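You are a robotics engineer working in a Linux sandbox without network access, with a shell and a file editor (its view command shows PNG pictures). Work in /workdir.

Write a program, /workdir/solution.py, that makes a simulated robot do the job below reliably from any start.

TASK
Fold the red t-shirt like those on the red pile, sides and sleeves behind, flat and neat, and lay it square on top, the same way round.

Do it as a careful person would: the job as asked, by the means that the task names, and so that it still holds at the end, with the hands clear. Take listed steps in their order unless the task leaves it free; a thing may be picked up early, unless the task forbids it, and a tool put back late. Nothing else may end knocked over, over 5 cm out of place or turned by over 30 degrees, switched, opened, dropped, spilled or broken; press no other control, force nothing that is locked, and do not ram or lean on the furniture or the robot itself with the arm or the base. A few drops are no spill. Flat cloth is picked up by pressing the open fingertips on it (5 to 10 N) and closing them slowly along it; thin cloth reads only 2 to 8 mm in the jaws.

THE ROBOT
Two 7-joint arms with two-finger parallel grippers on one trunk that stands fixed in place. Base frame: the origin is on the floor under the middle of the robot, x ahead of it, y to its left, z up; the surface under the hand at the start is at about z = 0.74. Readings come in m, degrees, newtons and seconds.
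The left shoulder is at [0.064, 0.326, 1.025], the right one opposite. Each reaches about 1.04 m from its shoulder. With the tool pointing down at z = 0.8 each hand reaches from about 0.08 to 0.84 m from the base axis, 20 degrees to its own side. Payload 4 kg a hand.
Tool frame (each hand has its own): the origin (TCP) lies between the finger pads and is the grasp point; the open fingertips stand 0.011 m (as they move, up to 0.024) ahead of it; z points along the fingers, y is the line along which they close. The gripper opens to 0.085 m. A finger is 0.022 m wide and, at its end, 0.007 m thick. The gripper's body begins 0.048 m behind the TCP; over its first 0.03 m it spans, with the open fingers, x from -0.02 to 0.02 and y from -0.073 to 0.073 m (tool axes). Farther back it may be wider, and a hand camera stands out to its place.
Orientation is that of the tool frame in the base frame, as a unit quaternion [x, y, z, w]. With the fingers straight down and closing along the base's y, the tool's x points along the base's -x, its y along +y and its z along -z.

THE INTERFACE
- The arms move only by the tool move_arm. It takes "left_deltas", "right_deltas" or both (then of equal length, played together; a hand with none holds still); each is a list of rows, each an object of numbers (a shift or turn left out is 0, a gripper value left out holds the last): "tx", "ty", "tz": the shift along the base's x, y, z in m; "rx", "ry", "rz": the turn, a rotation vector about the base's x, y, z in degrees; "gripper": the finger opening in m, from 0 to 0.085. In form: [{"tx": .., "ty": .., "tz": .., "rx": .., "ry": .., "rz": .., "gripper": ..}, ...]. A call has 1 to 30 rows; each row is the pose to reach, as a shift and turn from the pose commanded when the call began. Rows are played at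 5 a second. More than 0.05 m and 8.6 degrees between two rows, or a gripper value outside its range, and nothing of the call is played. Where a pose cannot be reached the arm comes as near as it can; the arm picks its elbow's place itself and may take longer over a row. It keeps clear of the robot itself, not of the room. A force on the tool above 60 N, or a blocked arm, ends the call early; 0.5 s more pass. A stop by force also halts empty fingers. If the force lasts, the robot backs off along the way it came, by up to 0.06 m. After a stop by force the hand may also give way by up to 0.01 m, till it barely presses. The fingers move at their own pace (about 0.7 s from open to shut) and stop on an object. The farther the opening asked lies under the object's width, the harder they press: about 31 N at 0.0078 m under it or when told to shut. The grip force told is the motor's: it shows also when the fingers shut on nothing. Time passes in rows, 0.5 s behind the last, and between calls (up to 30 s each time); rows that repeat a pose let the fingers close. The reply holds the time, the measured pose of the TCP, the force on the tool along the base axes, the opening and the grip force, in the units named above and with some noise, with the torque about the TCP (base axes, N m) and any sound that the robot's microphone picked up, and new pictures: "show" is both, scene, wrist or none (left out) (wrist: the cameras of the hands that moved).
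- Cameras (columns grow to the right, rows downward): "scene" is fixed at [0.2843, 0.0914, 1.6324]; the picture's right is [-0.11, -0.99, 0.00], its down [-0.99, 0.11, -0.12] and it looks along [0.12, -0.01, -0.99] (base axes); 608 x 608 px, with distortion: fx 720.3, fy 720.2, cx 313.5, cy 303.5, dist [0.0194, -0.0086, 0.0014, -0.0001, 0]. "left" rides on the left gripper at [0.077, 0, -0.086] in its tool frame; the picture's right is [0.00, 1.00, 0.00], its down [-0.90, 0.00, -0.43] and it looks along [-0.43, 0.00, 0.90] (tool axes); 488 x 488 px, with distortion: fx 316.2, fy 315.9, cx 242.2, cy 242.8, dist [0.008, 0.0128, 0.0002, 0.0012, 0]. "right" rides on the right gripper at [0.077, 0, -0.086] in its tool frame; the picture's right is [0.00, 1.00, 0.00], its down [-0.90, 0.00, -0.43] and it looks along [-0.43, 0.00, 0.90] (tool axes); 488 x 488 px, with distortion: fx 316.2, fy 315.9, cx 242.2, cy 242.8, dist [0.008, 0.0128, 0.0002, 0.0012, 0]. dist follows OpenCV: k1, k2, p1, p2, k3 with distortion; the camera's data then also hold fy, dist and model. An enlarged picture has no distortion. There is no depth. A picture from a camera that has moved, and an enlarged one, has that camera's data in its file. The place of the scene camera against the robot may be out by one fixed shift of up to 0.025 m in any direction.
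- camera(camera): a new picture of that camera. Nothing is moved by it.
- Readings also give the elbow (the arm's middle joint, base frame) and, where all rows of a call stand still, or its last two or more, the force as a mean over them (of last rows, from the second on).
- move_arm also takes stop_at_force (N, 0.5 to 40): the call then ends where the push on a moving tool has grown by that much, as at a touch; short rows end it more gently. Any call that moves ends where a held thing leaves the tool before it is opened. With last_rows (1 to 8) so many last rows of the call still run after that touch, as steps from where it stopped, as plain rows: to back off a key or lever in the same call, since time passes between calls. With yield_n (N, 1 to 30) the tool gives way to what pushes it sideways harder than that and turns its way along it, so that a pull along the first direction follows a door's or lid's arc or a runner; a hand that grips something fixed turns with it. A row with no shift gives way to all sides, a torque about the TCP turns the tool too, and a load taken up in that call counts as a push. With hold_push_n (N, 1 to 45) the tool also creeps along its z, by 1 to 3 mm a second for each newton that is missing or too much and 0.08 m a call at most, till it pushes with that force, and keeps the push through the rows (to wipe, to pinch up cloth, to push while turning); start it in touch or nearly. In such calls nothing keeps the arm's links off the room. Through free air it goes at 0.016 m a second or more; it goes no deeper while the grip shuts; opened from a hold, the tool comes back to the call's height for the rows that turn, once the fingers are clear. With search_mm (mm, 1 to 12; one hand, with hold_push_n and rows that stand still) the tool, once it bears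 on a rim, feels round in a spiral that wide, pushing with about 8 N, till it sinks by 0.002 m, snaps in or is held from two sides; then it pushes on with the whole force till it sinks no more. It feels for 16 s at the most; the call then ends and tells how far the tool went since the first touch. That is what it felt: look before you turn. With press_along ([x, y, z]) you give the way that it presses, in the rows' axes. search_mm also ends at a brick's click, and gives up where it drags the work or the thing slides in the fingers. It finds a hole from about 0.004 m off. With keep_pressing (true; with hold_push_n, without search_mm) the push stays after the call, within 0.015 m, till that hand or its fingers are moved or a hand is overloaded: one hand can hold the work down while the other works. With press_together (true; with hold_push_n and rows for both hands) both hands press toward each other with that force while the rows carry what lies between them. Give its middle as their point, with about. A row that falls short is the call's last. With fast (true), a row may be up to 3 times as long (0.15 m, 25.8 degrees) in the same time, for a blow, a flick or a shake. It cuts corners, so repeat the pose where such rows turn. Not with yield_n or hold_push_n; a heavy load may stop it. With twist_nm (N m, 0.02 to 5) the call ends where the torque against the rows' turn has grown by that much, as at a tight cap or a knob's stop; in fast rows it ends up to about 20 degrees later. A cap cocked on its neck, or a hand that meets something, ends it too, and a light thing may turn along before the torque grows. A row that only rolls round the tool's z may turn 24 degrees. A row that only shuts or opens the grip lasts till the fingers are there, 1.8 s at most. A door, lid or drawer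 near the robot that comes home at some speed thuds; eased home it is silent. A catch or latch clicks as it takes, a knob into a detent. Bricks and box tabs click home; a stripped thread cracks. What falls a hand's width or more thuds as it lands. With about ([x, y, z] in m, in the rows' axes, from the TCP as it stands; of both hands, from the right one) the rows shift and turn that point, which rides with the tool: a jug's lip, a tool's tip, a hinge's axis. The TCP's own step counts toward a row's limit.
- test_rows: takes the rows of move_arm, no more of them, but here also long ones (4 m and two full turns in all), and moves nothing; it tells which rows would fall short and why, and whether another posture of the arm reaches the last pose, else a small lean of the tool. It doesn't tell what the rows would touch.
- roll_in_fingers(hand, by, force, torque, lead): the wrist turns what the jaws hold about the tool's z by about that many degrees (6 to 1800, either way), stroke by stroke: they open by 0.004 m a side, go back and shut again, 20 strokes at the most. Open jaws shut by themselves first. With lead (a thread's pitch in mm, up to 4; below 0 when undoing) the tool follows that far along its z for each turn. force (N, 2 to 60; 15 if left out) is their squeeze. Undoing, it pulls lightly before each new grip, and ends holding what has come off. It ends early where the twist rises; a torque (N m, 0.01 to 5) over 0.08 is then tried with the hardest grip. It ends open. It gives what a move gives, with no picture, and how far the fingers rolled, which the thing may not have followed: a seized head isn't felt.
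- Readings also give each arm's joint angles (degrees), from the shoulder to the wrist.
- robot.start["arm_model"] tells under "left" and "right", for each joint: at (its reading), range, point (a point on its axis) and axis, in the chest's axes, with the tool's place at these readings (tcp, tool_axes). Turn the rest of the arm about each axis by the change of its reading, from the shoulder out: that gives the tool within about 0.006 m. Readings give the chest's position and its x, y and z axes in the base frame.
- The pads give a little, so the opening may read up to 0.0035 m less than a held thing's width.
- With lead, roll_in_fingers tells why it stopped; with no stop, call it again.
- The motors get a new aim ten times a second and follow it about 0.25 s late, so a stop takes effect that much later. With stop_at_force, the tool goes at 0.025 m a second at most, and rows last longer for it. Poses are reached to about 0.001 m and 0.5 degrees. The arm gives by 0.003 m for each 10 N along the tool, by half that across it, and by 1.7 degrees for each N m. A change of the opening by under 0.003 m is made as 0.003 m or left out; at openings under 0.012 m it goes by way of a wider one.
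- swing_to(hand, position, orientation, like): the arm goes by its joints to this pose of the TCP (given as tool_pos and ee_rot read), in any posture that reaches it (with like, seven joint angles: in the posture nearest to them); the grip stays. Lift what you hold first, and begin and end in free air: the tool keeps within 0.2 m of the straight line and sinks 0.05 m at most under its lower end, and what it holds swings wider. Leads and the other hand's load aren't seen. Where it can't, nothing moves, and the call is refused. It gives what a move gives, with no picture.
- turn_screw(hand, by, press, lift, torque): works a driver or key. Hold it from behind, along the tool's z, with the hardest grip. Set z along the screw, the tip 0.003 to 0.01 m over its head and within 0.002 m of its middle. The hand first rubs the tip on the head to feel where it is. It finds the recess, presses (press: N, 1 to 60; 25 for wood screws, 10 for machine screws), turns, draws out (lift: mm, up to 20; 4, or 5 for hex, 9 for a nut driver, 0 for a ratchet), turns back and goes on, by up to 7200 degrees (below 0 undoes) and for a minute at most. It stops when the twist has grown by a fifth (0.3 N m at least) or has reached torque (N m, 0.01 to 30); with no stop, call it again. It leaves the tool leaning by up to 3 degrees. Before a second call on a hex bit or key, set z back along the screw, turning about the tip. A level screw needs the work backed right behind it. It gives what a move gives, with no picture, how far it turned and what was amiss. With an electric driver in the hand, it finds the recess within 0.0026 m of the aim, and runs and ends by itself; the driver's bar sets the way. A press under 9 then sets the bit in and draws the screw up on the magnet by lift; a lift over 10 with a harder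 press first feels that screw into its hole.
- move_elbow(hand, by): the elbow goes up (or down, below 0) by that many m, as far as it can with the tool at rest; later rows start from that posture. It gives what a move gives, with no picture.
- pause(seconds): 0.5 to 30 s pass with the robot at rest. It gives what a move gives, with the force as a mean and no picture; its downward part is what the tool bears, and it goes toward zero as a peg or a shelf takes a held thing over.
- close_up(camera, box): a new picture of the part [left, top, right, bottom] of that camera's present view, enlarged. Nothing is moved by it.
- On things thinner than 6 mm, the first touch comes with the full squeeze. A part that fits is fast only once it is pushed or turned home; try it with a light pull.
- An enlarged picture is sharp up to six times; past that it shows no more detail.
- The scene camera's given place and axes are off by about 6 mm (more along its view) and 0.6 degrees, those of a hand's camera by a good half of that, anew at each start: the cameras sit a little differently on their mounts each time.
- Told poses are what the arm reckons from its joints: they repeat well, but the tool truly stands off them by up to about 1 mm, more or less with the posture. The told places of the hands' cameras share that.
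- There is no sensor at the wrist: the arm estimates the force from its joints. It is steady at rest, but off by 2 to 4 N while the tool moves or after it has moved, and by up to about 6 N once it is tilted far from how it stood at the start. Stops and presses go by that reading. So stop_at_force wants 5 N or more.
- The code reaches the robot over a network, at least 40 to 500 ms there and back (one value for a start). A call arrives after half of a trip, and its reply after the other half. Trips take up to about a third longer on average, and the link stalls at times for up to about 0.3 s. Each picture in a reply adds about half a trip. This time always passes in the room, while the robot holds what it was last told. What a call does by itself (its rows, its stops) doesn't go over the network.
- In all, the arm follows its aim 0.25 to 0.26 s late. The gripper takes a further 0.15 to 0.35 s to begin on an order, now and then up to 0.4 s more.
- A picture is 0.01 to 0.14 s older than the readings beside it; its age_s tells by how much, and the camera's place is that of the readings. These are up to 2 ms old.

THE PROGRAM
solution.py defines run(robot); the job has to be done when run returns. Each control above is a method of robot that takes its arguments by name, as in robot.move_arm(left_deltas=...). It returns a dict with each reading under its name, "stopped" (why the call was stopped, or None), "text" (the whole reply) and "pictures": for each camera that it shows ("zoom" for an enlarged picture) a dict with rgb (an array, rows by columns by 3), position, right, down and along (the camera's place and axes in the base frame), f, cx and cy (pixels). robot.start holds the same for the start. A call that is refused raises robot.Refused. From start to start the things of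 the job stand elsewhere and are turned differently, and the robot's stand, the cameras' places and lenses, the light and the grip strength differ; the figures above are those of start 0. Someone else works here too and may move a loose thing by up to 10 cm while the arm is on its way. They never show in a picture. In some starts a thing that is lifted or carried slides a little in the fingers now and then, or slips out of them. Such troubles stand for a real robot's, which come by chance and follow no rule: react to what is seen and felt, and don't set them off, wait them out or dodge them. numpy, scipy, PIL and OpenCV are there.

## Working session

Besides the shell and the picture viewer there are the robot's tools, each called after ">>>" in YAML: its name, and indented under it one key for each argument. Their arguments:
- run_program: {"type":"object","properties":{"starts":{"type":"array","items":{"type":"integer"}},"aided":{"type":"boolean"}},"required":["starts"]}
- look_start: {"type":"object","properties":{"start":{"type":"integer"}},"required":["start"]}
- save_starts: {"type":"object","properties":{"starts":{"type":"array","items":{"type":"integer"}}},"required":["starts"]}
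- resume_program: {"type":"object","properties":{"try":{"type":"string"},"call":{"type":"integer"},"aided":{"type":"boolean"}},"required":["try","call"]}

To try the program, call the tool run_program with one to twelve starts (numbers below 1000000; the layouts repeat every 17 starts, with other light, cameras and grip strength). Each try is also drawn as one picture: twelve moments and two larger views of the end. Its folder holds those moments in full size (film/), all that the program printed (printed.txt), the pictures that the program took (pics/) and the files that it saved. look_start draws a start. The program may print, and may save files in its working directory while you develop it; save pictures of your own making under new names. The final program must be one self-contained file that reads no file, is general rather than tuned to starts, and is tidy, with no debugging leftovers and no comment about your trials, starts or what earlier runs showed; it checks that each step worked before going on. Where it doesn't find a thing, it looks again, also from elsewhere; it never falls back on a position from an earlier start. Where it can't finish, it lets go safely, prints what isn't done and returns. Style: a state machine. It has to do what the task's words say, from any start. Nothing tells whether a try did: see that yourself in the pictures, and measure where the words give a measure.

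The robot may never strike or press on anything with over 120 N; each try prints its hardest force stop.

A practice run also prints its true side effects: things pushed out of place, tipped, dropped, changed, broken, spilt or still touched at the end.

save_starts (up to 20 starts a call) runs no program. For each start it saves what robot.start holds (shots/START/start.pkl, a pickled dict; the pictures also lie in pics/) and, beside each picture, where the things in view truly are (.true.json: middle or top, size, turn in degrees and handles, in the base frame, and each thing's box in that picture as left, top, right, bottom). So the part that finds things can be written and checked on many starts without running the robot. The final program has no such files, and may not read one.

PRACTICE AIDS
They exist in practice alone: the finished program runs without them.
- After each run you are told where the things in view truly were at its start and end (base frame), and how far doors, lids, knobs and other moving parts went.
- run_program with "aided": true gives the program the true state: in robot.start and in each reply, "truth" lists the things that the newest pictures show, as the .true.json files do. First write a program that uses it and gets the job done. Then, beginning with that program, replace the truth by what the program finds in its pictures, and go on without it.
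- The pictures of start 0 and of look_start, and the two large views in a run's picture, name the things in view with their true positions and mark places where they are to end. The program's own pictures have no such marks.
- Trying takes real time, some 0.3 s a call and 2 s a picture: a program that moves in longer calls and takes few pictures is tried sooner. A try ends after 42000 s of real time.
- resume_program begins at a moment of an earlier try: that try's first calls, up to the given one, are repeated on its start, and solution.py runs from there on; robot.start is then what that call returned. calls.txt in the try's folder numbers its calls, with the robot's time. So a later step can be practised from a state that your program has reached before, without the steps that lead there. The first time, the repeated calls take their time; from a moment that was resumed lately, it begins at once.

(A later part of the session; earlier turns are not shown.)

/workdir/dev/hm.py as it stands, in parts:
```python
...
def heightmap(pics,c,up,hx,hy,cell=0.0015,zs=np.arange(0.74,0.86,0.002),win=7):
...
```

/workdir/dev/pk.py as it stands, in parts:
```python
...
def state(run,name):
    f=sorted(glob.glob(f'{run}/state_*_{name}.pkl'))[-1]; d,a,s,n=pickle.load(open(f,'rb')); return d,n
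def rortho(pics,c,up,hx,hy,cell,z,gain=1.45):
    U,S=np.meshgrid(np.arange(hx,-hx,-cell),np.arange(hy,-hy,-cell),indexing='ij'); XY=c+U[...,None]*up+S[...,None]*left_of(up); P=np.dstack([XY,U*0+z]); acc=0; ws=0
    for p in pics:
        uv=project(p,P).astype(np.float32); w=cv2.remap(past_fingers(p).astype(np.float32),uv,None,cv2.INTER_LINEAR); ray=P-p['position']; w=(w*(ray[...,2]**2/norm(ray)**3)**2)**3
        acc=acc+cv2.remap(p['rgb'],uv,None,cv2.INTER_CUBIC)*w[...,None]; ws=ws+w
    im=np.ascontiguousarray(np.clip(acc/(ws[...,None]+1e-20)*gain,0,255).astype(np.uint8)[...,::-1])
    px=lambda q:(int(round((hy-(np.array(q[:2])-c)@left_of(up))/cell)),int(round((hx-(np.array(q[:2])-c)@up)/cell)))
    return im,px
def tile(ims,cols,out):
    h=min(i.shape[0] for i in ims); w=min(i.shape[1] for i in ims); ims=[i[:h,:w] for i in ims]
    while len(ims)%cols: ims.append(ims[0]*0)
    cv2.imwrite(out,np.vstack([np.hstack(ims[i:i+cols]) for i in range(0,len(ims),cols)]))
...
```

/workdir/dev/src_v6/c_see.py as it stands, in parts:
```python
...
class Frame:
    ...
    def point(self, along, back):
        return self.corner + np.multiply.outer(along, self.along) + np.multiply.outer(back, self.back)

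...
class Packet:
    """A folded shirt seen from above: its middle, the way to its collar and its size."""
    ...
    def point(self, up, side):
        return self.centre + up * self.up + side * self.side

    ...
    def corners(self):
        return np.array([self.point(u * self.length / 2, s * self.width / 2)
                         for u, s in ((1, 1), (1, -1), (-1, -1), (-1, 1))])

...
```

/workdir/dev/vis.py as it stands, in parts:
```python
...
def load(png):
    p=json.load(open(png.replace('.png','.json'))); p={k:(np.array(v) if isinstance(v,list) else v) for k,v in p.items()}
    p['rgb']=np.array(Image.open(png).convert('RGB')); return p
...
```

```bash
cd /workdir; sed -n 421,900p src/e_job.py; cat dev/wrap.py dev/cfg_main.py
```

```text
# ================= development wrapper
import pickle, time, traceback, os
class Tap:
    def __init__(s,robot,n=0):
        s.r=robot; s.start=robot.start; s.Refused=robot.Refused; s.n=n; s.t0=time.time(); s.f=open('log.txt','a'); s.truth=[]; s.last=robot.start; s.job=None
    def log(s,*a): print(*a,file=s.f,flush=True)
    def __getattr__(s,name):
        f=getattr(s.r,name)
        def call(**kw):
            extra=False
            if name=='move_arm' and kw.get('show','none')=='none' and min(s.last['left_width'],s.last['right_width'])<0.02 and FILM: kw['show']='both'
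            try: rep=f(**kw)
            except s.Refused as e: s.log('REFUSED',name,e); raise
            s.n+=1
            if 'left_width' in rep: s.last=rep
            r=s.last; rows=len(kw.get('left_deltas') or kw.get('right_deltas') or [])
            hs=[h for h in HANDS if h+'_deltas' in kw or kw.get('hand')==h]
            s.log(f"{s.n} {rep.get('time_s',0):.1f}s/{time.time()-s.t0:.0f} {name[:4]}{rows}{'F' if 'stop_at_force' in kw else ''}",*[f"{h[0]}{np.round(r[h+'_tool_pos'],4).tolist()} w{r[h+'_width']*1000:.1f} F{r[h+'_contact_force']} g{r[h+'_grip_force']:.0f} J{np.round(r[h+'_joint angles']).astype(int).tolist()}".replace(', ',',') for h in hs],(rep.get('stopped') or '')[:70],*[l[:150] for l in rep.get('text','').split('\n') if 'reach' in l or 'short' in l or 'sound' in l])
            if 'truth' in rep and rep.get('pictures'):
                t=rep['truth']; t=t['things'] if isinstance(t,dict) else t
                s.truth.append((s.n,t))
                for x in t:
                    if x['name']=='red t-shirt': s.log('      T',f"neck{x['neck']} own{x['own_corners']} top{x['top_z']} open{x['lies_open']}".replace(', ',','))
            return rep
        return call
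def snapshot(job,state,n):
    d={k:v for k,v in vars(job).items() if k!='arms'}
    a={k:v for k,v in vars(job.arms).items() if k!='robot'}
    def enc(v):
        if isinstance(v,(Pose,Arm,Frame,Packet,Pattern)): return ('@',type(v).__name__,{k:enc(x) for k,x in vars(v).items()})
        if isinstance(v,dict): return {k:enc(x) for k,x in v.items() if k not in('pictures','truth')}
        if isinstance(v,(Blob,TopView)) or callable(v): return None
        return v
    pickle.dump((enc(d),enc(a),state,n),open(f'state_{n:03d}_{state}.pkl','wb'))
def restore(job,path,tap):
    def dec(v):
        if isinstance(v,tuple) and len(v)==3 and isinstance(v[0],str) and v[0]=='@':
            o=object.__new__(globals()[v[1]]); vars(o).update({k:dec(x) for k,x in v[2].items()}); return o
        if isinstance(v,dict): return {k:dec(x) for k,x in v.items()}
        return v
    d,a,state,n=pickle.load(open(path,'rb'))
    vars(job).update(dec(d)); vars(job.arms).update(dec(a)); tap.n=n
    return state
def dump_view(view,name,marks=(),blob=None):
    im=np.clip(np.dstack([view.grey*(1-view.red*.9),view.grey*(1-view.red*.9),view.grey*(1+2.2*view.red)])*1.15,0,255).astype(np.uint8)
    if blob is not None:
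        ij=np.round((blob.outline-view.low)/view.cell).astype(int); im[ij[::3,0],ij[::3,1]]=(255,255,0)
    for m in marks:
        i,j=np.round((np.asarray(m)-view.low)/view.cell).astype(int); cv2.circle(im,(int(j),int(i)),2,(0,255,0),-1)
    cv2.imwrite(name,im[::-1,::-1])
def run(robot):
    tap=Tap(robot)
    if RESUME:
        tap.start=pickle.load(open('/workdir/shots/0/start.pkl','rb'))
    job=Job(tap); state='survey'
    if RESUME: state=restore(job,RESUME,tap); state=RESUME_STATE or state
    k=int(os.getcwd().split('start')[-1].split('_')[0]) if 'start' in os.getcwd() else 0
    configure(job,k)
    cloth=job.cloth
    def cloth2(pictures,near,*a,**kw):
        pickle.dump((pictures,near,a,kw),open(f'look_{tap.n:03d}.pkl','wb'))
        b=cloth(pictures,near,*a,**kw); return b
    job.cloth=cloth2
    pinch=job.pinch
    def pinch2(places,*a,**kw):
        tap.log('   pinch',{h:(np.round(p[0],3).tolist(),round(heading(p[1]))) for h,p in places.items()},kw); return pinch(places,*a,**kw)
    tension=job.tension
    def tension2():
        t=tension(); tap.log('   tension',round(t,1),'span',round(norm(job.arms.pos('left')-job.arms.pos('right')),3)); return t
    job.tension=tension2
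    sides=job.sides
    def sides2(shirt):
        out=sides(shirt); al=find_sides(shirt)
        tap.log('   sides',[(round(1000*float(x.doubt),1),bool(x.open_hem),round(heading(x.top.up)),round(heading(x.top.out))) for x in al[:3]],'print',round(shirt.print_area,4),'area',round(shirt.area,3))
        return out
    job.sides=sides2
    job.note=lambda *a: tap.log('  ',*a)
    job.keep=lambda pics,c: pickle.dump((pics,c,(),{'height':0.05}),open(f'look_{tap.n:03d}.pkl','wb'))
    lane=job.plan_lane
    def lane2(*a):
        l,t=lane(*a); tap.log('   lane',a,l.corner.round(3),round(heading(l.back)),'travel',round(t,2)); return l,t
    job.plan_lane=lane2
    job.pinch=pinch2
    try:
        count={}
        while state and state!=STOP_AT:
            count[state]=count.get(state,0)+1
            if count[state]>LIMIT.get(state,3): print('too often',state); break
            if tap.last.get('time_s',0)>TMAX and state in('take_corner','take_opposite','lay_diagonal','lay_by_side'): print('too late',state); break
            if state in SPECIAL: SPECIAL[state](job,tap); break
            tap.log('==',state); snapshot(job,state,tap.n)
            try: nxt=getattr(job,state)()
            except Setback as e:
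                tap.log('SETBACK',e); print('setback in',state,e)
                if not RECOVER or (state in LATE and not isinstance(e,Missed)): break
                nxt=job.recover(getattr(job,state),e)
            if state=='survey': tap.log('table',job.table.corner.round(3),round(heading(job.table.back),1),round(job.table.depth,3),'pile',job.pile.centre.round(3),round(heading(job.pile.up)-90,1),round(job.pile.width,3),round(job.pile.length,3),'print',round(job.print_area,4),'len',round(job.table.length,2))
            state=nxt and nxt.__name__
        if state: snapshot(job,state,tap.n)
    except Exception as e:
        tap.log(traceback.format_exc()); print('error in',state,repr(e)[:100])
    pickle.dump(tap.truth,open('truth.pkl','wb'))
RESUME=None; RESUME_STATE=None; STOP_AT=None; RECOVER=True; TMAX=118; LATE=('fetch_pile','take_side_line','lay_on_pile','check_packet','return_pile'); FILM=True; SPECIAL={}
LIMIT={'take_corner':2,'lay_by_side':3,'inspect':6,'take_opposite':4,'lay_on_pile':1}
def configure(job,k):
    job.half=0.358; job.fold=(0.158,0.147); job.inset=0.045
    t={5:7,9:7,1:7,12:7, 3:21,11:21,4:21,16:21}.get(k%17,14); m=-0.06*np.sin(np.radians(t))
    job.lay_right=[(0.068+m,0.489,t),(-0.042+m,0.404,t),(-0.157+m,0.294,t)]
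    job.lay_left=[(0.005,0.122,t/3),(0.087,0.05,-2),(0.1175,0.025,-4.5)]
    check=job.check_packet
    def check_packet():
        nxt=check(); job.note('== pat')
        for up in(-0.11,0.04):
            p=job.pinch_pose('right',job.pile.point(up,-0.105),job.pile.side,OPEN)
            job.go({'right':[p.raised(0.14),p.raised(0.085)]},step=[0.09,0.04])
            job.go({'right':p.raised(0.04)},0.005,stop_at_force=6)
            job.go({'right':p.raised(0.14)},0.04)
        return check()
    job.check_packet=check_packet
```

```bash
cd /workdir; cat dev/pk.py dev/hm.py dev/zl.py dev/lg.sh; for k in 11 10 2 5 8 16 9; do echo == $k; ls runs/016_start$k/look_* | tail -3; grep -E 'packet|== pat|top0' runs/016_start$k/log.txt | tail -40 | grep -E 'packet|pat' ; grep -E ' T ' runs/016_start$k/log.txt | tail -1; done; ls runs
```

```text
"""usage: pk.py out.png cols run_k ...  : final packets in the pile's frame"""
import sys,os,re
sys.path.insert(0,'/workdir/dev')
from ortho import *
def state(run,name):
    f=sorted(glob.glob(f'{run}/state_*_{name}.pkl'))[-1]; d,a,s,n=pickle.load(open(f,'rb')); return d,n
def rortho(pics,c,up,hx,hy,cell,z,gain=1.45):
    U,S=np.meshgrid(np.arange(hx,-hx,-cell),np.arange(hy,-hy,-cell),indexing='ij'); XY=c+U[...,None]*up+S[...,None]*left_of(up); P=np.dstack([XY,U*0+z]); acc=0; ws=0
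    for p in pics:
        uv=project(p,P).astype(np.float32); w=cv2.remap(past_fingers(p).astype(np.float32),uv,None,cv2.INTER_LINEAR); ray=P-p['position']; w=(w*(ray[...,2]**2/norm(ray)**3)**2)**3
        acc=acc+cv2.remap(p['rgb'],uv,None,cv2.INTER_CUBIC)*w[...,None]; ws=ws+w
    im=np.ascontiguousarray(np.clip(acc/(ws[...,None]+1e-20)*gain,0,255).astype(np.uint8)[...,::-1])
    px=lambda q:(int(round((hy-(np.array(q[:2])-c)@left_of(up))/cell)),int(round((hx-(np.array(q[:2])-c)@up)/cell)))
    return im,px
def tile(ims,cols,out):
    h=min(i.shape[0] for i in ims); w=min(i.shape[1] for i in ims); ims=[i[:h,:w] for i in ims]
    while len(ims)%cols: ims.append(ims[0]*0)
    cv2.imwrite(out,np.vstack([np.hstack(ims[i:i+cols]) for i in range(0,len(ims),cols)]))
if __name__=='__main__':
    ims=[]
    for a in sys.argv[3:]:
        run='/workdir/runs/'+a.replace('_','_start'); d,n=state(run,'check_packet'); p=d['pile'][2]; pile=Packet(p['centre'],p['up'],p['width'],p['length'])
        pics=pickle.load(open(f'{run}/look_{n+1:03d}.pkl','rb'))[0]
        im,px=rortho(pics,pile.centre,pile.up,0.24,0.2,0.001,0.787)
        T=truth_at(run,n+3); mark(im,px,T['red t-shirt'][0])
        cv2.polylines(im,[np.array([px(q) for q in pile.corners()])],True,(255,255,0),1)
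        cv2.putText(im,a,(4,14),0,.5,(0,0,0),2); ims.append(im)
        print(a,{k:v for k,v in T['red t-shirt'][0].items() if k not in('name','box','own_corners')},'\n   ',T['folded red t-shirt'].get(True))
    tile(ims,int(sys.argv[2]),sys.argv[1])
import sys; sys.path.insert(0,'/workdir/dev')
from pk import *
def pics_after(run,n0,n1,names=('right',)):
    """program's pictures between the wrapper's call numbers"""
    import json
    out=[]
    for f in sorted(glob.glob(f'{run}/pics/*.png')):
        out.append(f)
    return out
def heightmap(pics,c,up,hx,hy,cell=0.0015,zs=np.arange(0.74,0.86,0.002),win=7):
    U,S=np.meshgrid(np.arange(hx,-hx,-cell),np.arange(hy,-hy,-cell),indexing='ij'); XY=c+U[...,None]*up+S[...,None]*left_of(up)
    gs=[]
    for p in pics:
        g=np.log(p['rgb'].astype(np.float32).mean(2)+5); gs.append((g,past_fingers(p).astype(np.float32)))
    best=[]
    for z in zs:
        P=np.dstack([XY,U*0+z]); W=[]
        for p,(g,w) in zip(pics,gs):
            uv=project(p,P).astype(np.float32); a=cv2.remap(g,uv,None,cv2.INTER_LINEAR); v=cv2.remap(w,uv,None,cv2.INTER_LINEAR)>0.1
            a=cv2.GaussianBlur(a,(0,0),0.8)-cv2.GaussianBlur(a,(0,0),3); a=a/np.sqrt(cv2.GaussianBlur(a*a,(0,0),2.5)+1e-5); W.append((a,v))
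        num=0; den=0
        for i in range(len(W)):
            for j in range(i):
                v=(W[i][1]&W[j][1]).astype(np.float32); num=num+cv2.GaussianBlur(W[i][0]*W[j][0]*v,(0,0),win); den=den+cv2.GaussianBlur(v,(0,0),win)
        best.append(num/(den+0.2))
    best=np.array(best); return zs[best.argmax(0)],best.max(0)
if __name__=='__main__':
    ims=[]
    for a in sys.argv[3:]:
        run='/workdir/runs/'+a.replace('_','_start'); d,n=state(run,'check_packet'); p=d['pile'][2]; pile=Packet(p['centre'],p['up'],p['width'],p['length'])
        first=pickle.load(open(f'{run}/look_{n+1:03d}.pkl','rb'))[0]
        fs=sorted(glob.glob(f'{run}/pics/*_right.png')); P=[load(f) for f in fs[-6:]]
        i=int(np.argmin([norm(np.array(q['position'])-first[0]['position']) for q in P])); pics=P[i:i+int(os.environ.get('NV',3))]
        H,Q=heightmap(pics,pile.centre,pile.up,0.24,0.2)
        col=cv2.applyColorMap(np.clip((H-0.77)/0.07*255,0,255).astype(np.uint8),cv2.COLORMAP_TURBO); col[Q<0.12]=0
        col=cv2.resize(col,(400,480),interpolation=cv2.INTER_NEAREST)
        im,px=rortho(first,pile.centre,pile.up,0.24,0.2,0.001,0.805)
        for u in np.arange(-0.15,0.16,0.05):
            for s in np.arange(-0.12,0.16,0.05):
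                x,y=px(pile.point(u,s)); cv2.putText(col,str(int(round(1000*(H[int(y/1.5),int(x/1.5)]-0.779)))),(x-8,y+4),0,.4,(255,255,255),1)
        for q in(im,col): cv2.polylines(q,[np.array([px(q) for q in pile.corners()])],True,(255,255,0),1)
        cv2.putText(im,a,(4,14),0,.5,(0,0,0),2); ims+=[im,col]
    tile(ims,int(sys.argv[2]),sys.argv[1])
import sys; sys.path.insert(0,'/workdir/dev')
from pk import *
ims=[]
for a in sys.argv[3:]:
    run='/workdir/runs/'+a.replace('_','_start'); d,n=state(run,'lay_on_pile'); p=d['pile'][2]; pile=Packet(p['centre'],p['up'],p['width'],p['length'])
    P=[load(f) for f in sorted(glob.glob(f'{run}/pics/*_right.png'))]
    L=[l for l in open(run+'/log.txt') if re.match(r'\d+ ',l) and n<int(l.split()[0])<=n+3]
    for l in L[1:2]+L[2:3]:
        r=np.array(eval(re.search(r' r(\[[^\]]*\])',l).group(1))); lp=np.array(eval(re.search(r' l(\[[^\]]*\])',l).group(1)))
        q=min(P,key=lambda q:abs(norm(q['position']-r)-0.1154)+abs(q['position'][2]-r[2]-0.09)*.3+0*1)
        q=min([q for q in P if abs(norm(q['position']-r)-0.1154)<0.006],key=lambda q:norm(q['position']-(r+0)-0.0)*0+norm((r-q['position'])@np.array([q['right'],q['down'],q['along']]).T-[0,0.0325,0.1107]))
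        im=np.ascontiguousarray(np.clip(cv2.resize(q['rgb'],None,fx=1.6,fy=1.6,interpolation=cv2.INTER_CUBIC)*1.35,0,255).astype(np.uint8)[...,::-1])
        f=lambda xy,z=0.78:tuple(int(v) for v in project(q,at(xy,z))*1.6)
        for s in(-0.139,-0.05,0.05,0.139): cv2.line(im,f(pile.point(-0.177,s)),f(pile.point(0.177,s)),(255,255,0),1)
        for u in(-0.177,0,0.177): cv2.line(im,f(pile.point(u,-0.139)),f(pile.point(u,0.139)),(255,255,0),1)
        cv2.circle(im,f(r[:2]),4,(0,255,0),-1)
        cv2.putText(im,a,(4,14),0,.5,(0,0,0),2)
        if l is L[1]: ims.append(cv2.resize(im[0:520,130:650],(400,400),interpolation=cv2.INTER_AREA)); cv2.putText(ims[-1],a,(4,14),0,.5,(0,255,255),2)
        t=truth_at(run,int(l.split()[0]))['red t-shirt'][0]
        print(a,'L',np.round(pile.local(lp),3),'R',np.round(pile.local(r),3),[(*np.round(pile.local(np.array(c)),3).tolist(),round(c[2]-0.779,3)) for c in t['own_corners']+[t['neck']]])

tile(ims,int(sys.argv[2]),sys.argv[1])
#!/bin/sh
# lg.sh run_k from to
f=/workdir/runs/$(echo $1 | sed 's/_/_start/')/log.txt
awk -v a=$2 -v b=$3 '/^[0-9]+ /{n=$1} n>=a&&n<=b' $f | grep -v '^      T' | sed -E 's/ J\[[^]]*\]//g; s/np.float64//g; s/stopped in row.*//; s/([0-9]\.[0-9]{3})[0-9]/\1/g' | cut -c1-200
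== 11
runs/016_start11/look_045.pkl
runs/016_start11/look_054.pkl
runs/016_start11/look_063.pkl
== check_packet
   packet [-0.034 -0.007] -3.5
   == pat
   packet [-0.033 -0.007] -2.8
      T neck[0.638,-0.317,0.781] own[[0.63,-0.21,0.781],[0.575,-0.314,0.799],[0.534,-0.228,0.78],[0.537,-0.277,0.798]] top0.813 open0.29
== 10
runs/016_start10/look_049.pkl
runs/016_start10/look_058.pkl
runs/016_start10/look_067.pkl
== check_packet
   packet [-0.033 -0.001] -5.8
   == pat
   packet [-0.031 -0.004] -4.8
      T neck[0.843,-0.614,0.781] own[[0.795,-0.531,0.781],[0.8,-0.65,0.781],[0.717,-0.647,0.78],[0.737,-0.673,0.788]] top0.814 open0.3
== 2
runs/016_start2/look_049.pkl
runs/016_start2/look_058.pkl
runs/016_start2/look_067.pkl
== check_packet
   packet [-0.038 -0.002] -2.6
   == pat
   packet [-0.037 -0.004] -2.0
      T neck[0.753,-0.736,0.781] own[[0.687,-0.689,0.781],[0.716,-0.757,0.784],[0.619,-0.728,0.78],[0.627,-0.769,0.798]] top0.82 open0.29
== 5
runs/016_start5/look_054.pkl
runs/016_start5/look_063.pkl
runs/016_start5/look_072.pkl
== check_packet
   packet [-0.039 -0.007] -4.1
   == pat
   packet [-0.038 -0.008] -3.3
      T neck[0.653,-0.309,0.781] own[[0.614,-0.234,0.79],[0.588,-0.32,0.792],[0.537,-0.26,0.78],[0.516,-0.314,0.788]] top0.826 open0.29
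== 8
runs/016_start8/look_046.pkl
runs/016_start8/look_055.pkl
runs/016_start8/look_064.pkl
== check_packet
   packet [-0.039 -0.008] -1.4
   == pat
   packet [-0.039 -0.008] -1.4
      T neck[0.736,-0.407,0.781] own[[0.687,-0.334,0.781],[0.683,-0.409,0.786],[0.617,-0.363,0.78],[0.607,-0.413,0.796]] top0.818 open0.3
== 16
runs/016_start16/look_046.pkl
runs/016_start16/look_056.pkl
runs/016_start16/look_065.pkl
== check_packet
   packet [-0.031 -0.001] 7.9
   == pat
   packet [-0.031 -0.002] 3.8
      T neck[0.829,-0.445,0.781] own[[0.785,-0.365,0.781],[0.795,-0.48,0.788],[0.715,-0.397,0.781],[0.721,-0.429,0.786]] top0.828 open0.28
== 9
runs/016_start9/look_055.pkl
runs/016_start9/look_064.pkl
runs/016_start9/look_073.pkl
== check_packet
   packet [-0.033 -0.017] -7.8
   == pat
   packet [-0.033 -0.019] -7.7
      T neck[0.689,-0.565,0.781] own[[0.578,-0.431,0.798],[0.635,-0.561,0.784],[0.569,-0.497,0.78],[0.598,-0.423,0.792]] top0.839 open0.29
002_start1
003_start0
004_start0
004_start11
004_start3
004_start5
004_start6
004_start8
005_start0
005_start1
005_start10
005_start11
005_start13
005_start14
005_start15
005_start2
005_start4
005_start5
005_start7
005_start9
006_start0
006_start1
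006_start10
006_start11
006_start13
006_start14
006_start2
006_start3
006_start4
006_start5
006_start7
006_start9
007_start0
007_start1
007_start10
007_start11
007_start12
007_start13
007_start14
007_start2
007_start3
007_start4
007_start5
007_start9
008_start0
008_start1
008_start10
008_start11
008_start12
008_start13
008_start14
008_start2
008_start3
008_start4
008_start5
008_start9
009_start1
009_start10
009_start11
009_start13
009_start15
009_start16
009_start2
009_start4
009_start5
009_start6
009_start7
009_start8
010_start0
010_start1
010_start10
010_start11
010_start12
010_start13
010_start16
010_start2
010_start4
010_start5
010_start6
010_start7
011_start5
012_start11
013_start0
013_start1
013_start11
013_start12
013_start13
013_start2
013_start3
013_start4
013_start5
013_start6
013_start8
013_start9
014_start0
014_start11
014_start12
014_start13
014_start14
014_start2
014_start22
014_start3
014_start4
014_start5
014_start8
014_start9
015_start1
015_start10
015_start11
015_start12
015_start13
015_start14
015_start15
015_start16
015_start2
015_start4
015_start6
015_start7
016_start1
016_start10
016_start11
016_start12
016_start16
016_start2
016_start3
016_start4
016_start5
016_start7
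016_start8
016_start9
```

```bash
cd /workdir; cat > dev/pk2.py <<'E'
"""usage: pk2.py out.png cols run_k ...  : packets before and after the pat"""
import sys; sys.path.insert(0,'/workdir/dev')
from hm import *
ims=[]
for a in sys.argv[3:]:
    run='/workdir/runs/'+a.replace('_','_start'); d,n=state(run,'check_packet'); p=d['pile'][2]; pile=Packet(p['centre'],p['up'],p['width'],p['length'])
    fs=sorted(glob.glob(f'{run}/pics/*_right.png')); P=[load(f) for f in fs[-16:]]
    looks=[f for f in sorted(glob.glob(f'{run}/look_*.pkl')) if int(f[-7:-4])>n]
    for f in looks[:2]:
        first=pickle.load(open(f,'rb'))[0]
        i=int(np.argmin([np.abs(q['rgb'].astype(int)-first[0]['rgb']).mean() for q in P])); pics=P[i:i+3]
        H,Q=heightmap(pics,pile.centre,pile.up,0.24,0.2)
        col=cv2.applyColorMap(np.clip((H-0.77)/0.07*255,0,255).astype(np.uint8),cv2.COLORMAP_TURBO); col[Q<0.12]=0
        col=cv2.resize(col,(400,480),interpolation=cv2.INTER_NEAREST)
        im,px=rortho(first,pile.centre,pile.up,0.24,0.2,0.001,0.80)
        for u in np.arange(-0.15,0.16,0.05):
            for s in np.arange(-0.12,0.16,0.05):
                x,y=px(pile.point(u,s)); cv2.putText(col,str(int(round(1000*(H[int(y/1.5),int(x/1.5)]-0.779)))),(x-8,y+4),0,.4,(255,255,255),1)
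        for q in(im,col): cv2.polylines(q,[np.array([px(q) for q in pile.corners()])],True,(255,255,0),1)
        cv2.putText(im,a,(4,14),0,.5,(0,0,0),2); ims+=[im,col]
tile(ims,int(sys.argv[2]),sys.argv[1])
E
python3 dev/pk2.py /tmp/a.png 4 016_11 016_10 016_2; python3 dev/pk2.py /tmp/b.png 4 016_5 016_8 016_16; for k in 11 10 2 5 8 16 9; do grep -E ' T ' runs/016_start$k/log.txt | tail -8 | sed 's/.*top/top/' | tr '\n' ' '; echo; done
```

```text
top0.838 open0.28 top0.819 open0.29 top0.819 open0.29 top0.819 open0.29 top0.819 open0.29 top0.813 open0.29 top0.813 open0.29 top0.813 open0.29 
top0.82 open0.3 top0.82 open0.3 top0.82 open0.3 top0.814 open0.3 top0.814 open0.3 top0.814 open0.3 top0.814 open0.3 top0.814 open0.3 
top0.822 open0.29 top0.822 open0.29 top0.822 open0.29 top0.82 open0.3 top0.82 open0.3 top0.82 open0.3 top0.82 open0.29 top0.82 open0.29 
top0.833 open0.28 top0.832 open0.29 top0.832 open0.29 top0.832 open0.29 top0.832 open0.29 top0.826 open0.29 top0.826 open0.29 top0.826 open0.29 
top0.826 open0.29 top0.826 open0.29 top0.826 open0.29 top0.826 open0.29 top0.818 open0.3 top0.818 open0.3 top0.818 open0.3 top0.818 open0.3 
top0.829 open0.28 top0.829 open0.28 top0.829 open0.28 top0.829 open0.28 top0.829 open0.28 top0.829 open0.28 top0.829 open0.28 top0.828 open0.28 
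top0.84 open0.29 top0.84 open0.29 top0.84 open0.29 top0.84 open0.29 top0.839 open0.29 top0.839 open0.29 top0.839 open0.29 top0.839 open0.29 
```

View /tmp/a.png

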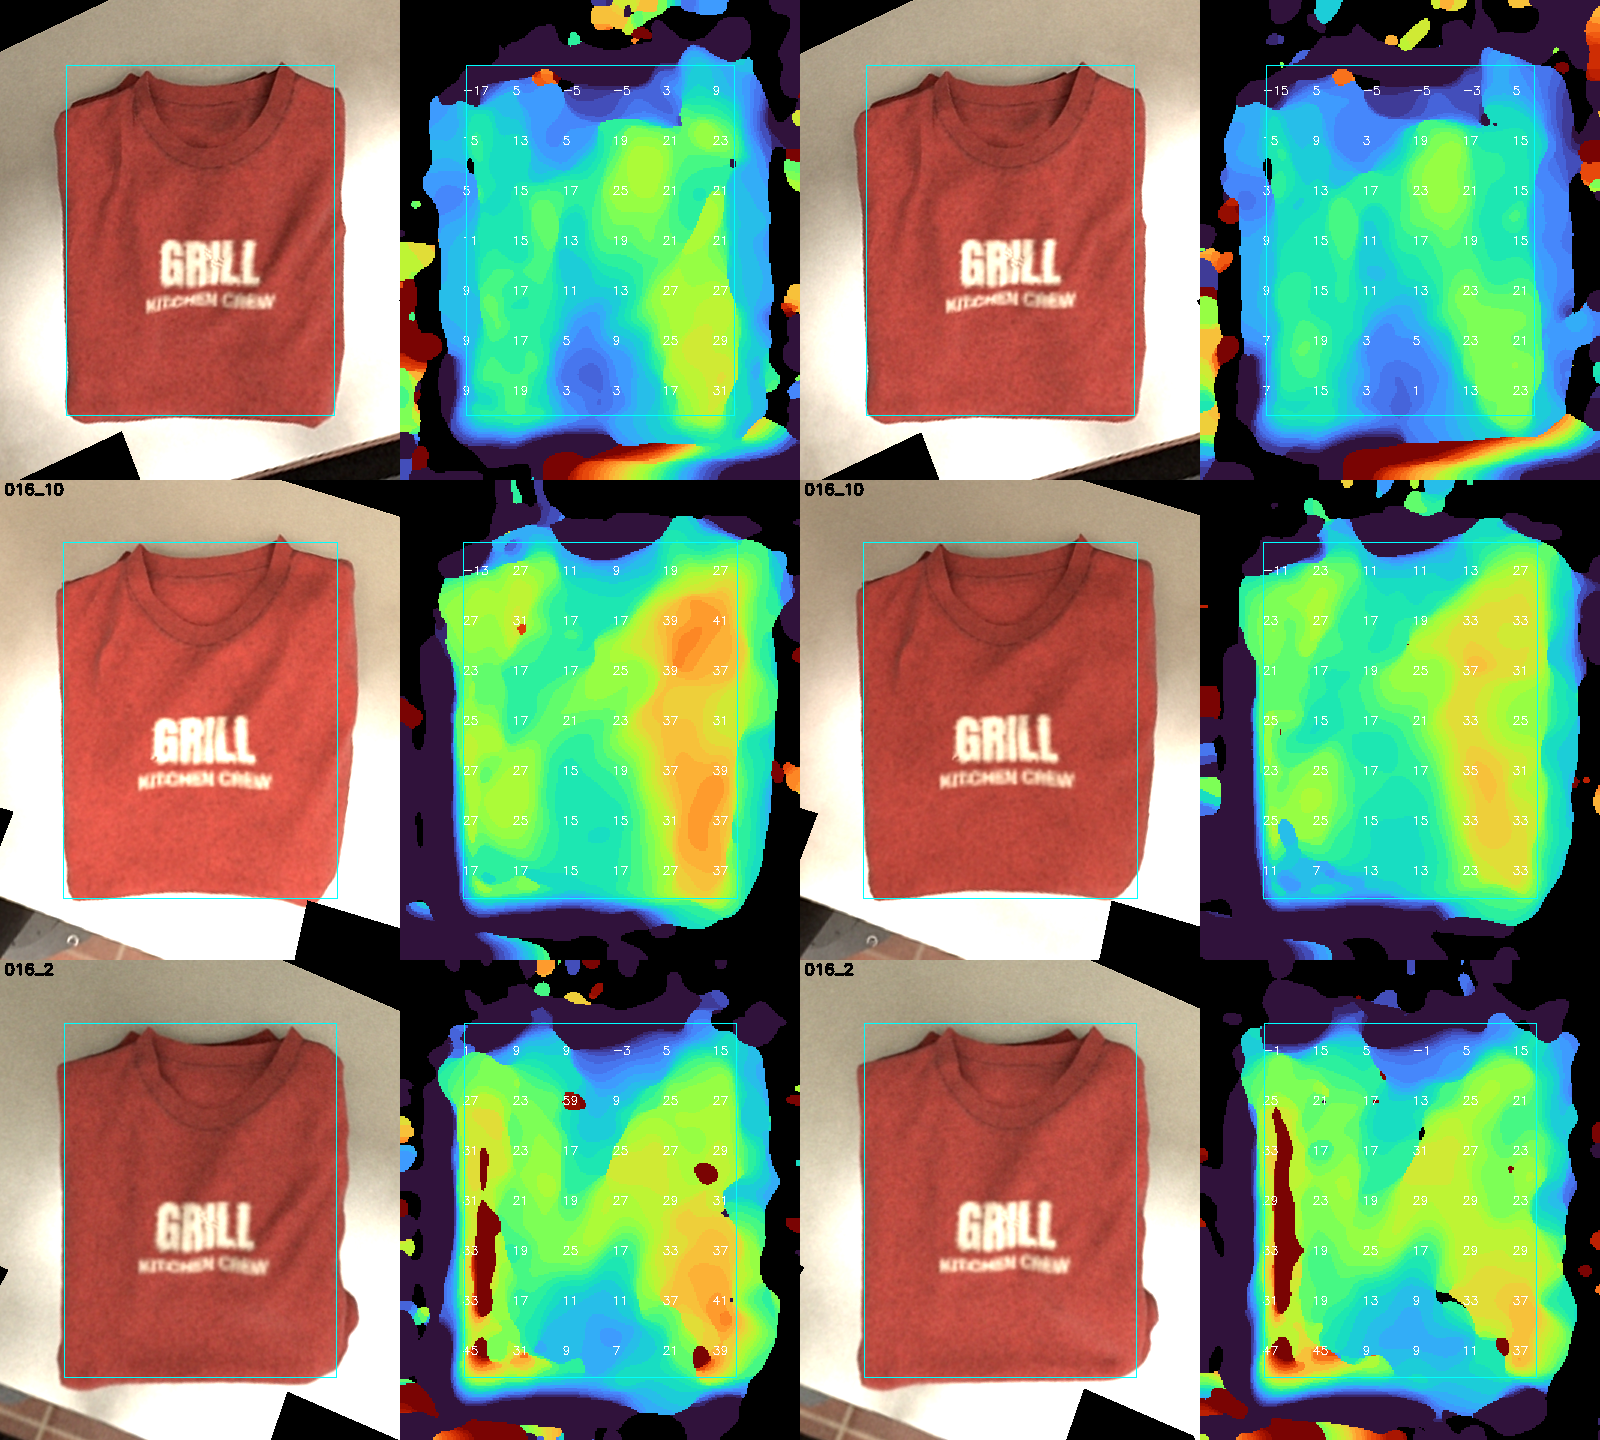

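View /tmp/b.png

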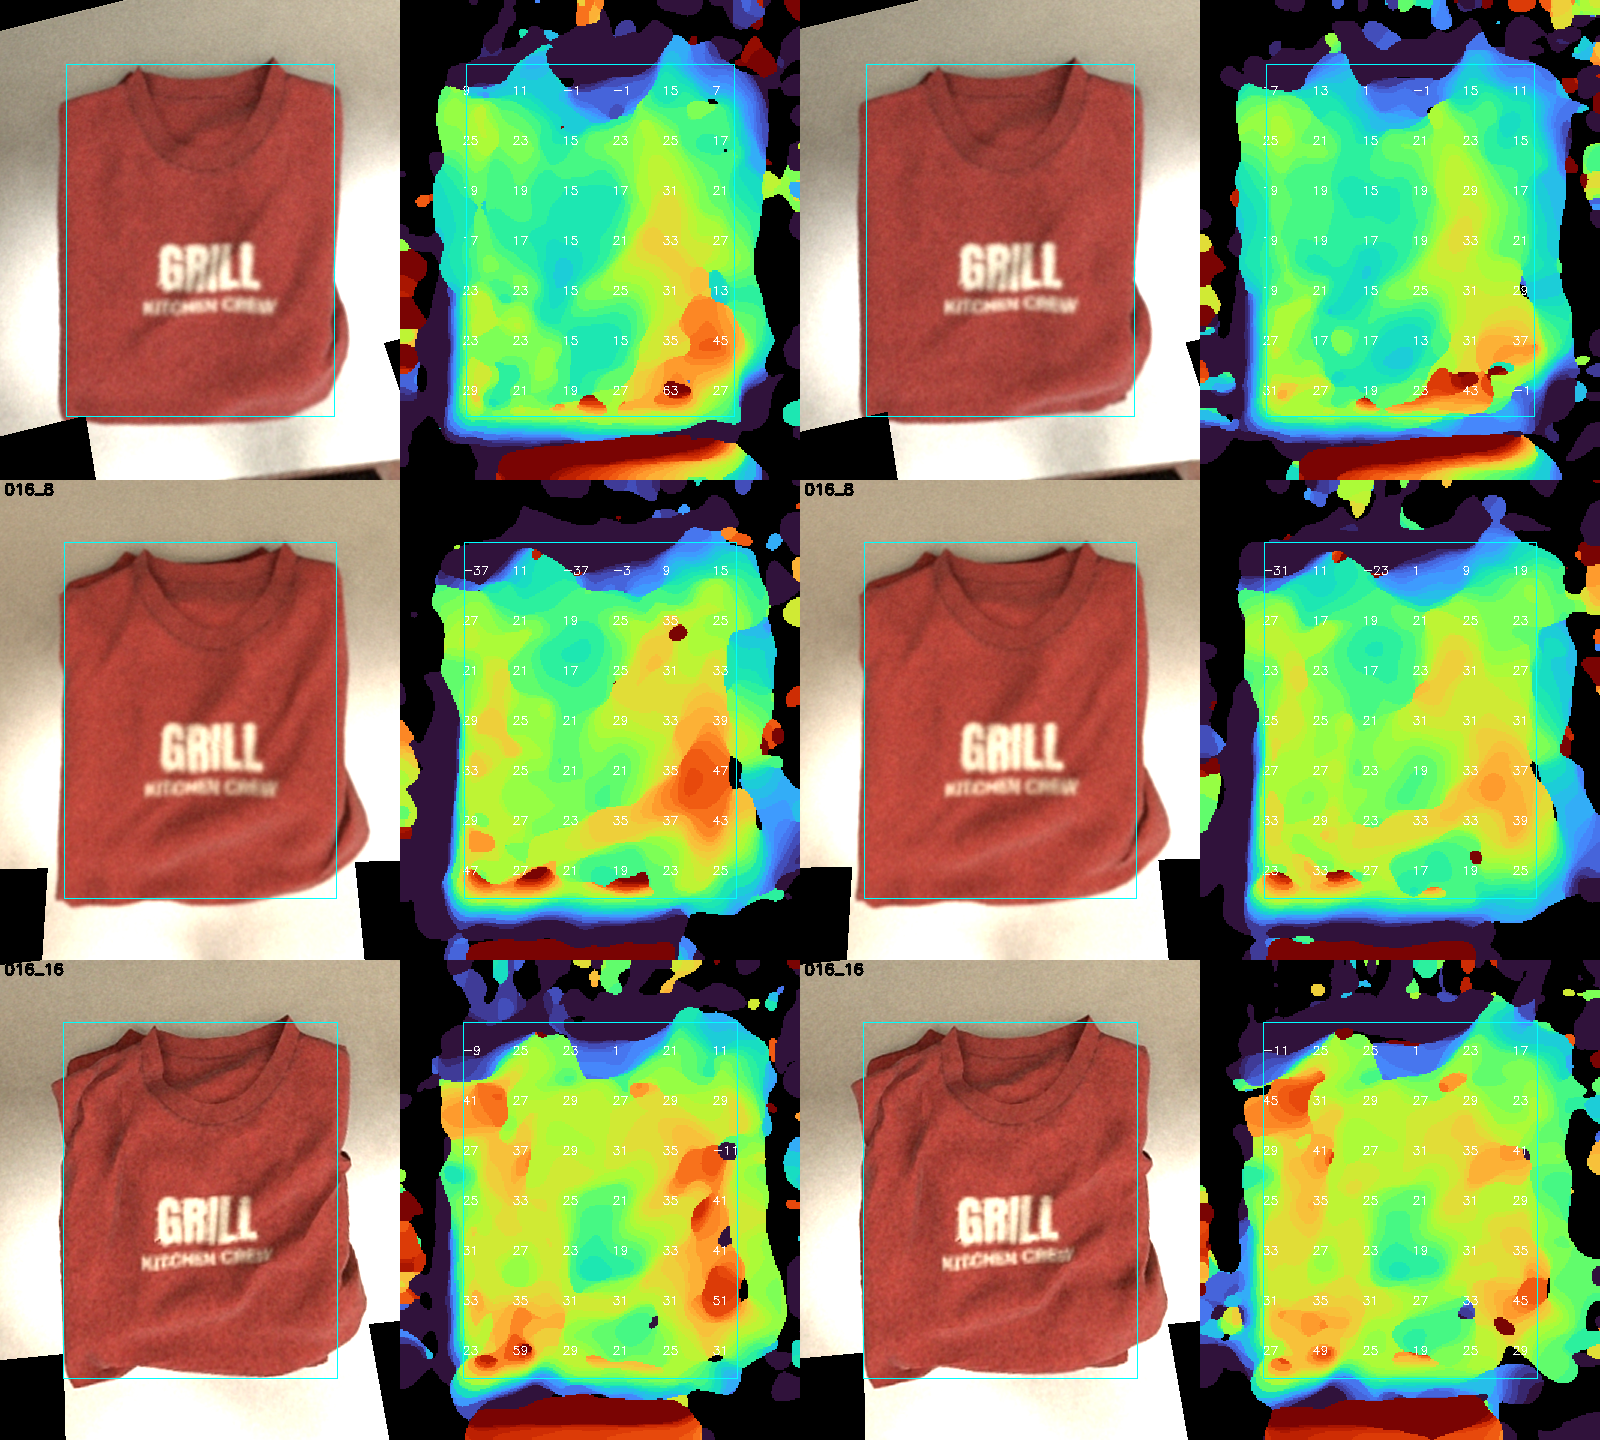

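```bash
cd /workdir; for r in 011_start5 012_start11 016_start11 016_start8; do echo $r; grep -E '^[0-9]+ ' runs/$r/log.txt | awk '{print $1,$2}' | sed -n '1p;2p;5p;10p;20p;30p;40p;50p;$p' | tr '\n' ' '; echo; done; for k in 11 10 2 5 8 16 9; do echo == $k; grep -E 'half [-0-9]|^table' runs/016_start$k/log.txt | tail -1| cut -c1-200; done; sh dev/lg.sh 016_8 36 47; python3 dev/pk.py /tmp/c.png 4 $(for k in 0 11 12 13 14 2 22 3 4 5 8 9; do ls runs/014_start$k/state_*check_packet.pkl >/dev/null 2>&1 && echo 014_$k; done) >/dev/null; grep -n -A8 'def configure' dev/solution_014.py | tail -9
```

```text
011_start5

012_start11

016_start11
1 7.3s/19 2 14.9s/36 5 19.4s/54 10 32.3s/544 20 63.5s/2019 30 98.2s/3253 40 130.6s/4489 50 167.4s/5615 65 200.3s/6283 
016_start8
1 8.1s/19 2 16.1s/39 5 21.9s/58 10 41.6s/837 20 80.3s/2948 30 117.5s/4267 40 157.4s/5447 50 192.1s/5969 68 244.4s/7552 
== 11
   half 31 0.006 0.0012 [ 0.362 -0.01 ] [0.308 0.324 0.355 0.364 0.326 0.3  ] [0.214 0.233]
== 10
   half 22 0.001 0.0008 [ 0.35  -0.017] [0.318 0.321 0.349 0.35  0.32  0.295] [0.231 0.242]
== 2
   half 92 0.006 0.0009 [ 0.346 -0.022] [0.302 0.321 0.349 0.338 0.31  0.301] [0.223 0.247]
== 5
   half 29 0.004 0.0011 [ 0.372 -0.001] [0.316 0.333 0.365 0.372 0.333 0.307] [0.23  0.221]
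== 8
   half 25 0.009 0.0007 [ 0.353 -0.011] [0.299 0.32  0.344 0.355 0.322 0.294] [0.231 0.242]
== 16
   half 19 0.005 0.0007 [ 0.36  -0.017] [0.303 0.323 0.355 0.358 0.327 0.302] [0.235 0.24 ]
== 9
   half 21 0.002 0.0007 [ 0.372 -0.011] [0.287 0.329 0.37  0.373 0.336 0.309] [0.203 0.242]
36 141.7s/4907 move9 l[0.876,0.166,0.769] w3.6 F[-0.6,1.2,1.7] g40 r[0.462,0.107,0.766] w4.0 F[1.7,-1.6,3.2] g26 
== fold_in_half
37 147.1s/5176 move18 l[0.687,0.401,1.171] w3.2 F[1.9,-0.5,-1.2] g40 r[0.866,-0.003,1.163] w4.0 F[0.6,-4.3,-0.7] g25 
38 151.1s/5347 move11 l[0.388,0.251,0.777] w3.2 F[1.7,-0.2,3.1] g40 r[0.570,-0.135,0.778] w4.0 F[-0.4,-2.1,1.2] g25 
39 153.7s/5437 move6 l[0.388,0.251,0.875] w35.3 F[-0.6,1.2,-0.2] g0 r[0.569,-0.134,0.875] w34.9 F[1.7,-2.4,-0.7] g0 
== fetch_pile
40 157.4s/5447 move9 l[0.662,0.333,1.219] w85.0 F[-1.1,3.0,-0.7] g0 r[0.627,-0.095,1.217] w85.3 F[1.3,-2.1,-0.1] g0 
41 159.9s/5454 move1 l[0.543,0.334,1.22] w85.0 F[-0.7,-0.8,-0.7] g0 r[0.542,-0.066,1.220] w85.3 F[-0.4,-1.8,1.2] g0 
   half 25 0.009 0.000 [ 0.354 -0.01 ] [0.298 0.322 0.348 0.356 0.321 0.293] [0.231 0.242]
42 162.6s/5462 move3 l[0.48,0.409,1.190] w85.0 F[0.2,-0.9,0.0] g0 r[0.583,-0.382,1.190] w85.3 F[1.0,-1.3,-1.2] g0 
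   pile [ 0.584 -0.387] -92.8
43 168.6s/5479 move20 l[0.479,0.410,1.189] w85.0 F[0.3,0.0,0.5] g0 r[0.595,-0.512,0.893] w85.3 F[1.3,-1.2,-0.4] g0 
44 171.6s/5488 move7 l[0.480,0.409,1.190] w85.0 F[0.2,0.7,0.4] g0 r[0.578,-0.328,1.189] w85.3 F[0.1,-2.0,-0.2] g0 
   pile [ 0.575 -0.326] -90.8
== take_side_line
45 174.4s/5495 move2 l[0.635,0.317,1.219] w85.0 F[-0.6,0.4,-0.8] g0 r[0.619,-0.104,1.221] w85.3 F[-0.3,-2.6,-1.1] g0 
46 176.2s/5501 move1 l[0.515,0.317,1.219] w85.0 F[0.4,-0.2,-1.4] g0 r[0.515,-0.084,1.219] w85.3 F[0.9,-1.8,-0.1] g0 
   half 25 0.009 0.000 [ 0.353 -0.011] [0.299 0.32  0.344 0.355 0.322 0.294] [0.231 0.242]
   pinch {'left': ([0.642, 0.304], -154), 'right': ([0.417, 0.194], 26)} {'thick': 0.006, 'least': 0.005}
47 178.8s/5516 move7 l[0.640,0.303,0.774] w74.9 F[1.0,-0.3,0.2] g0 r[0.416,0.194,0.778] w50.4 F[0.3,-1.9,-0.2] g0 
1389:def configure(job,k):
1390-    job.fold=0.139; job.width=0.278; job.stretch=0.015; job.hold=0.62; job.half=0.334; job.shoulder=0.2
1391-    job.pace=0.055; job.opening=0.05
1392-    job.variant=((('left',),(0.055,0.05),(0.016,0.022)) if k not in(5,3,9,11,8,13) else
1393-                 (('left','right'),(0.055,0.05),(0.016,0.013)) if k in(5,3,9) else ((),(0.075,0.05),(0.026,0.022)))grep: runs/011_start5/log.txt: No such file or directory
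grep: runs/012_start11/log.txt: No such file or directory
```

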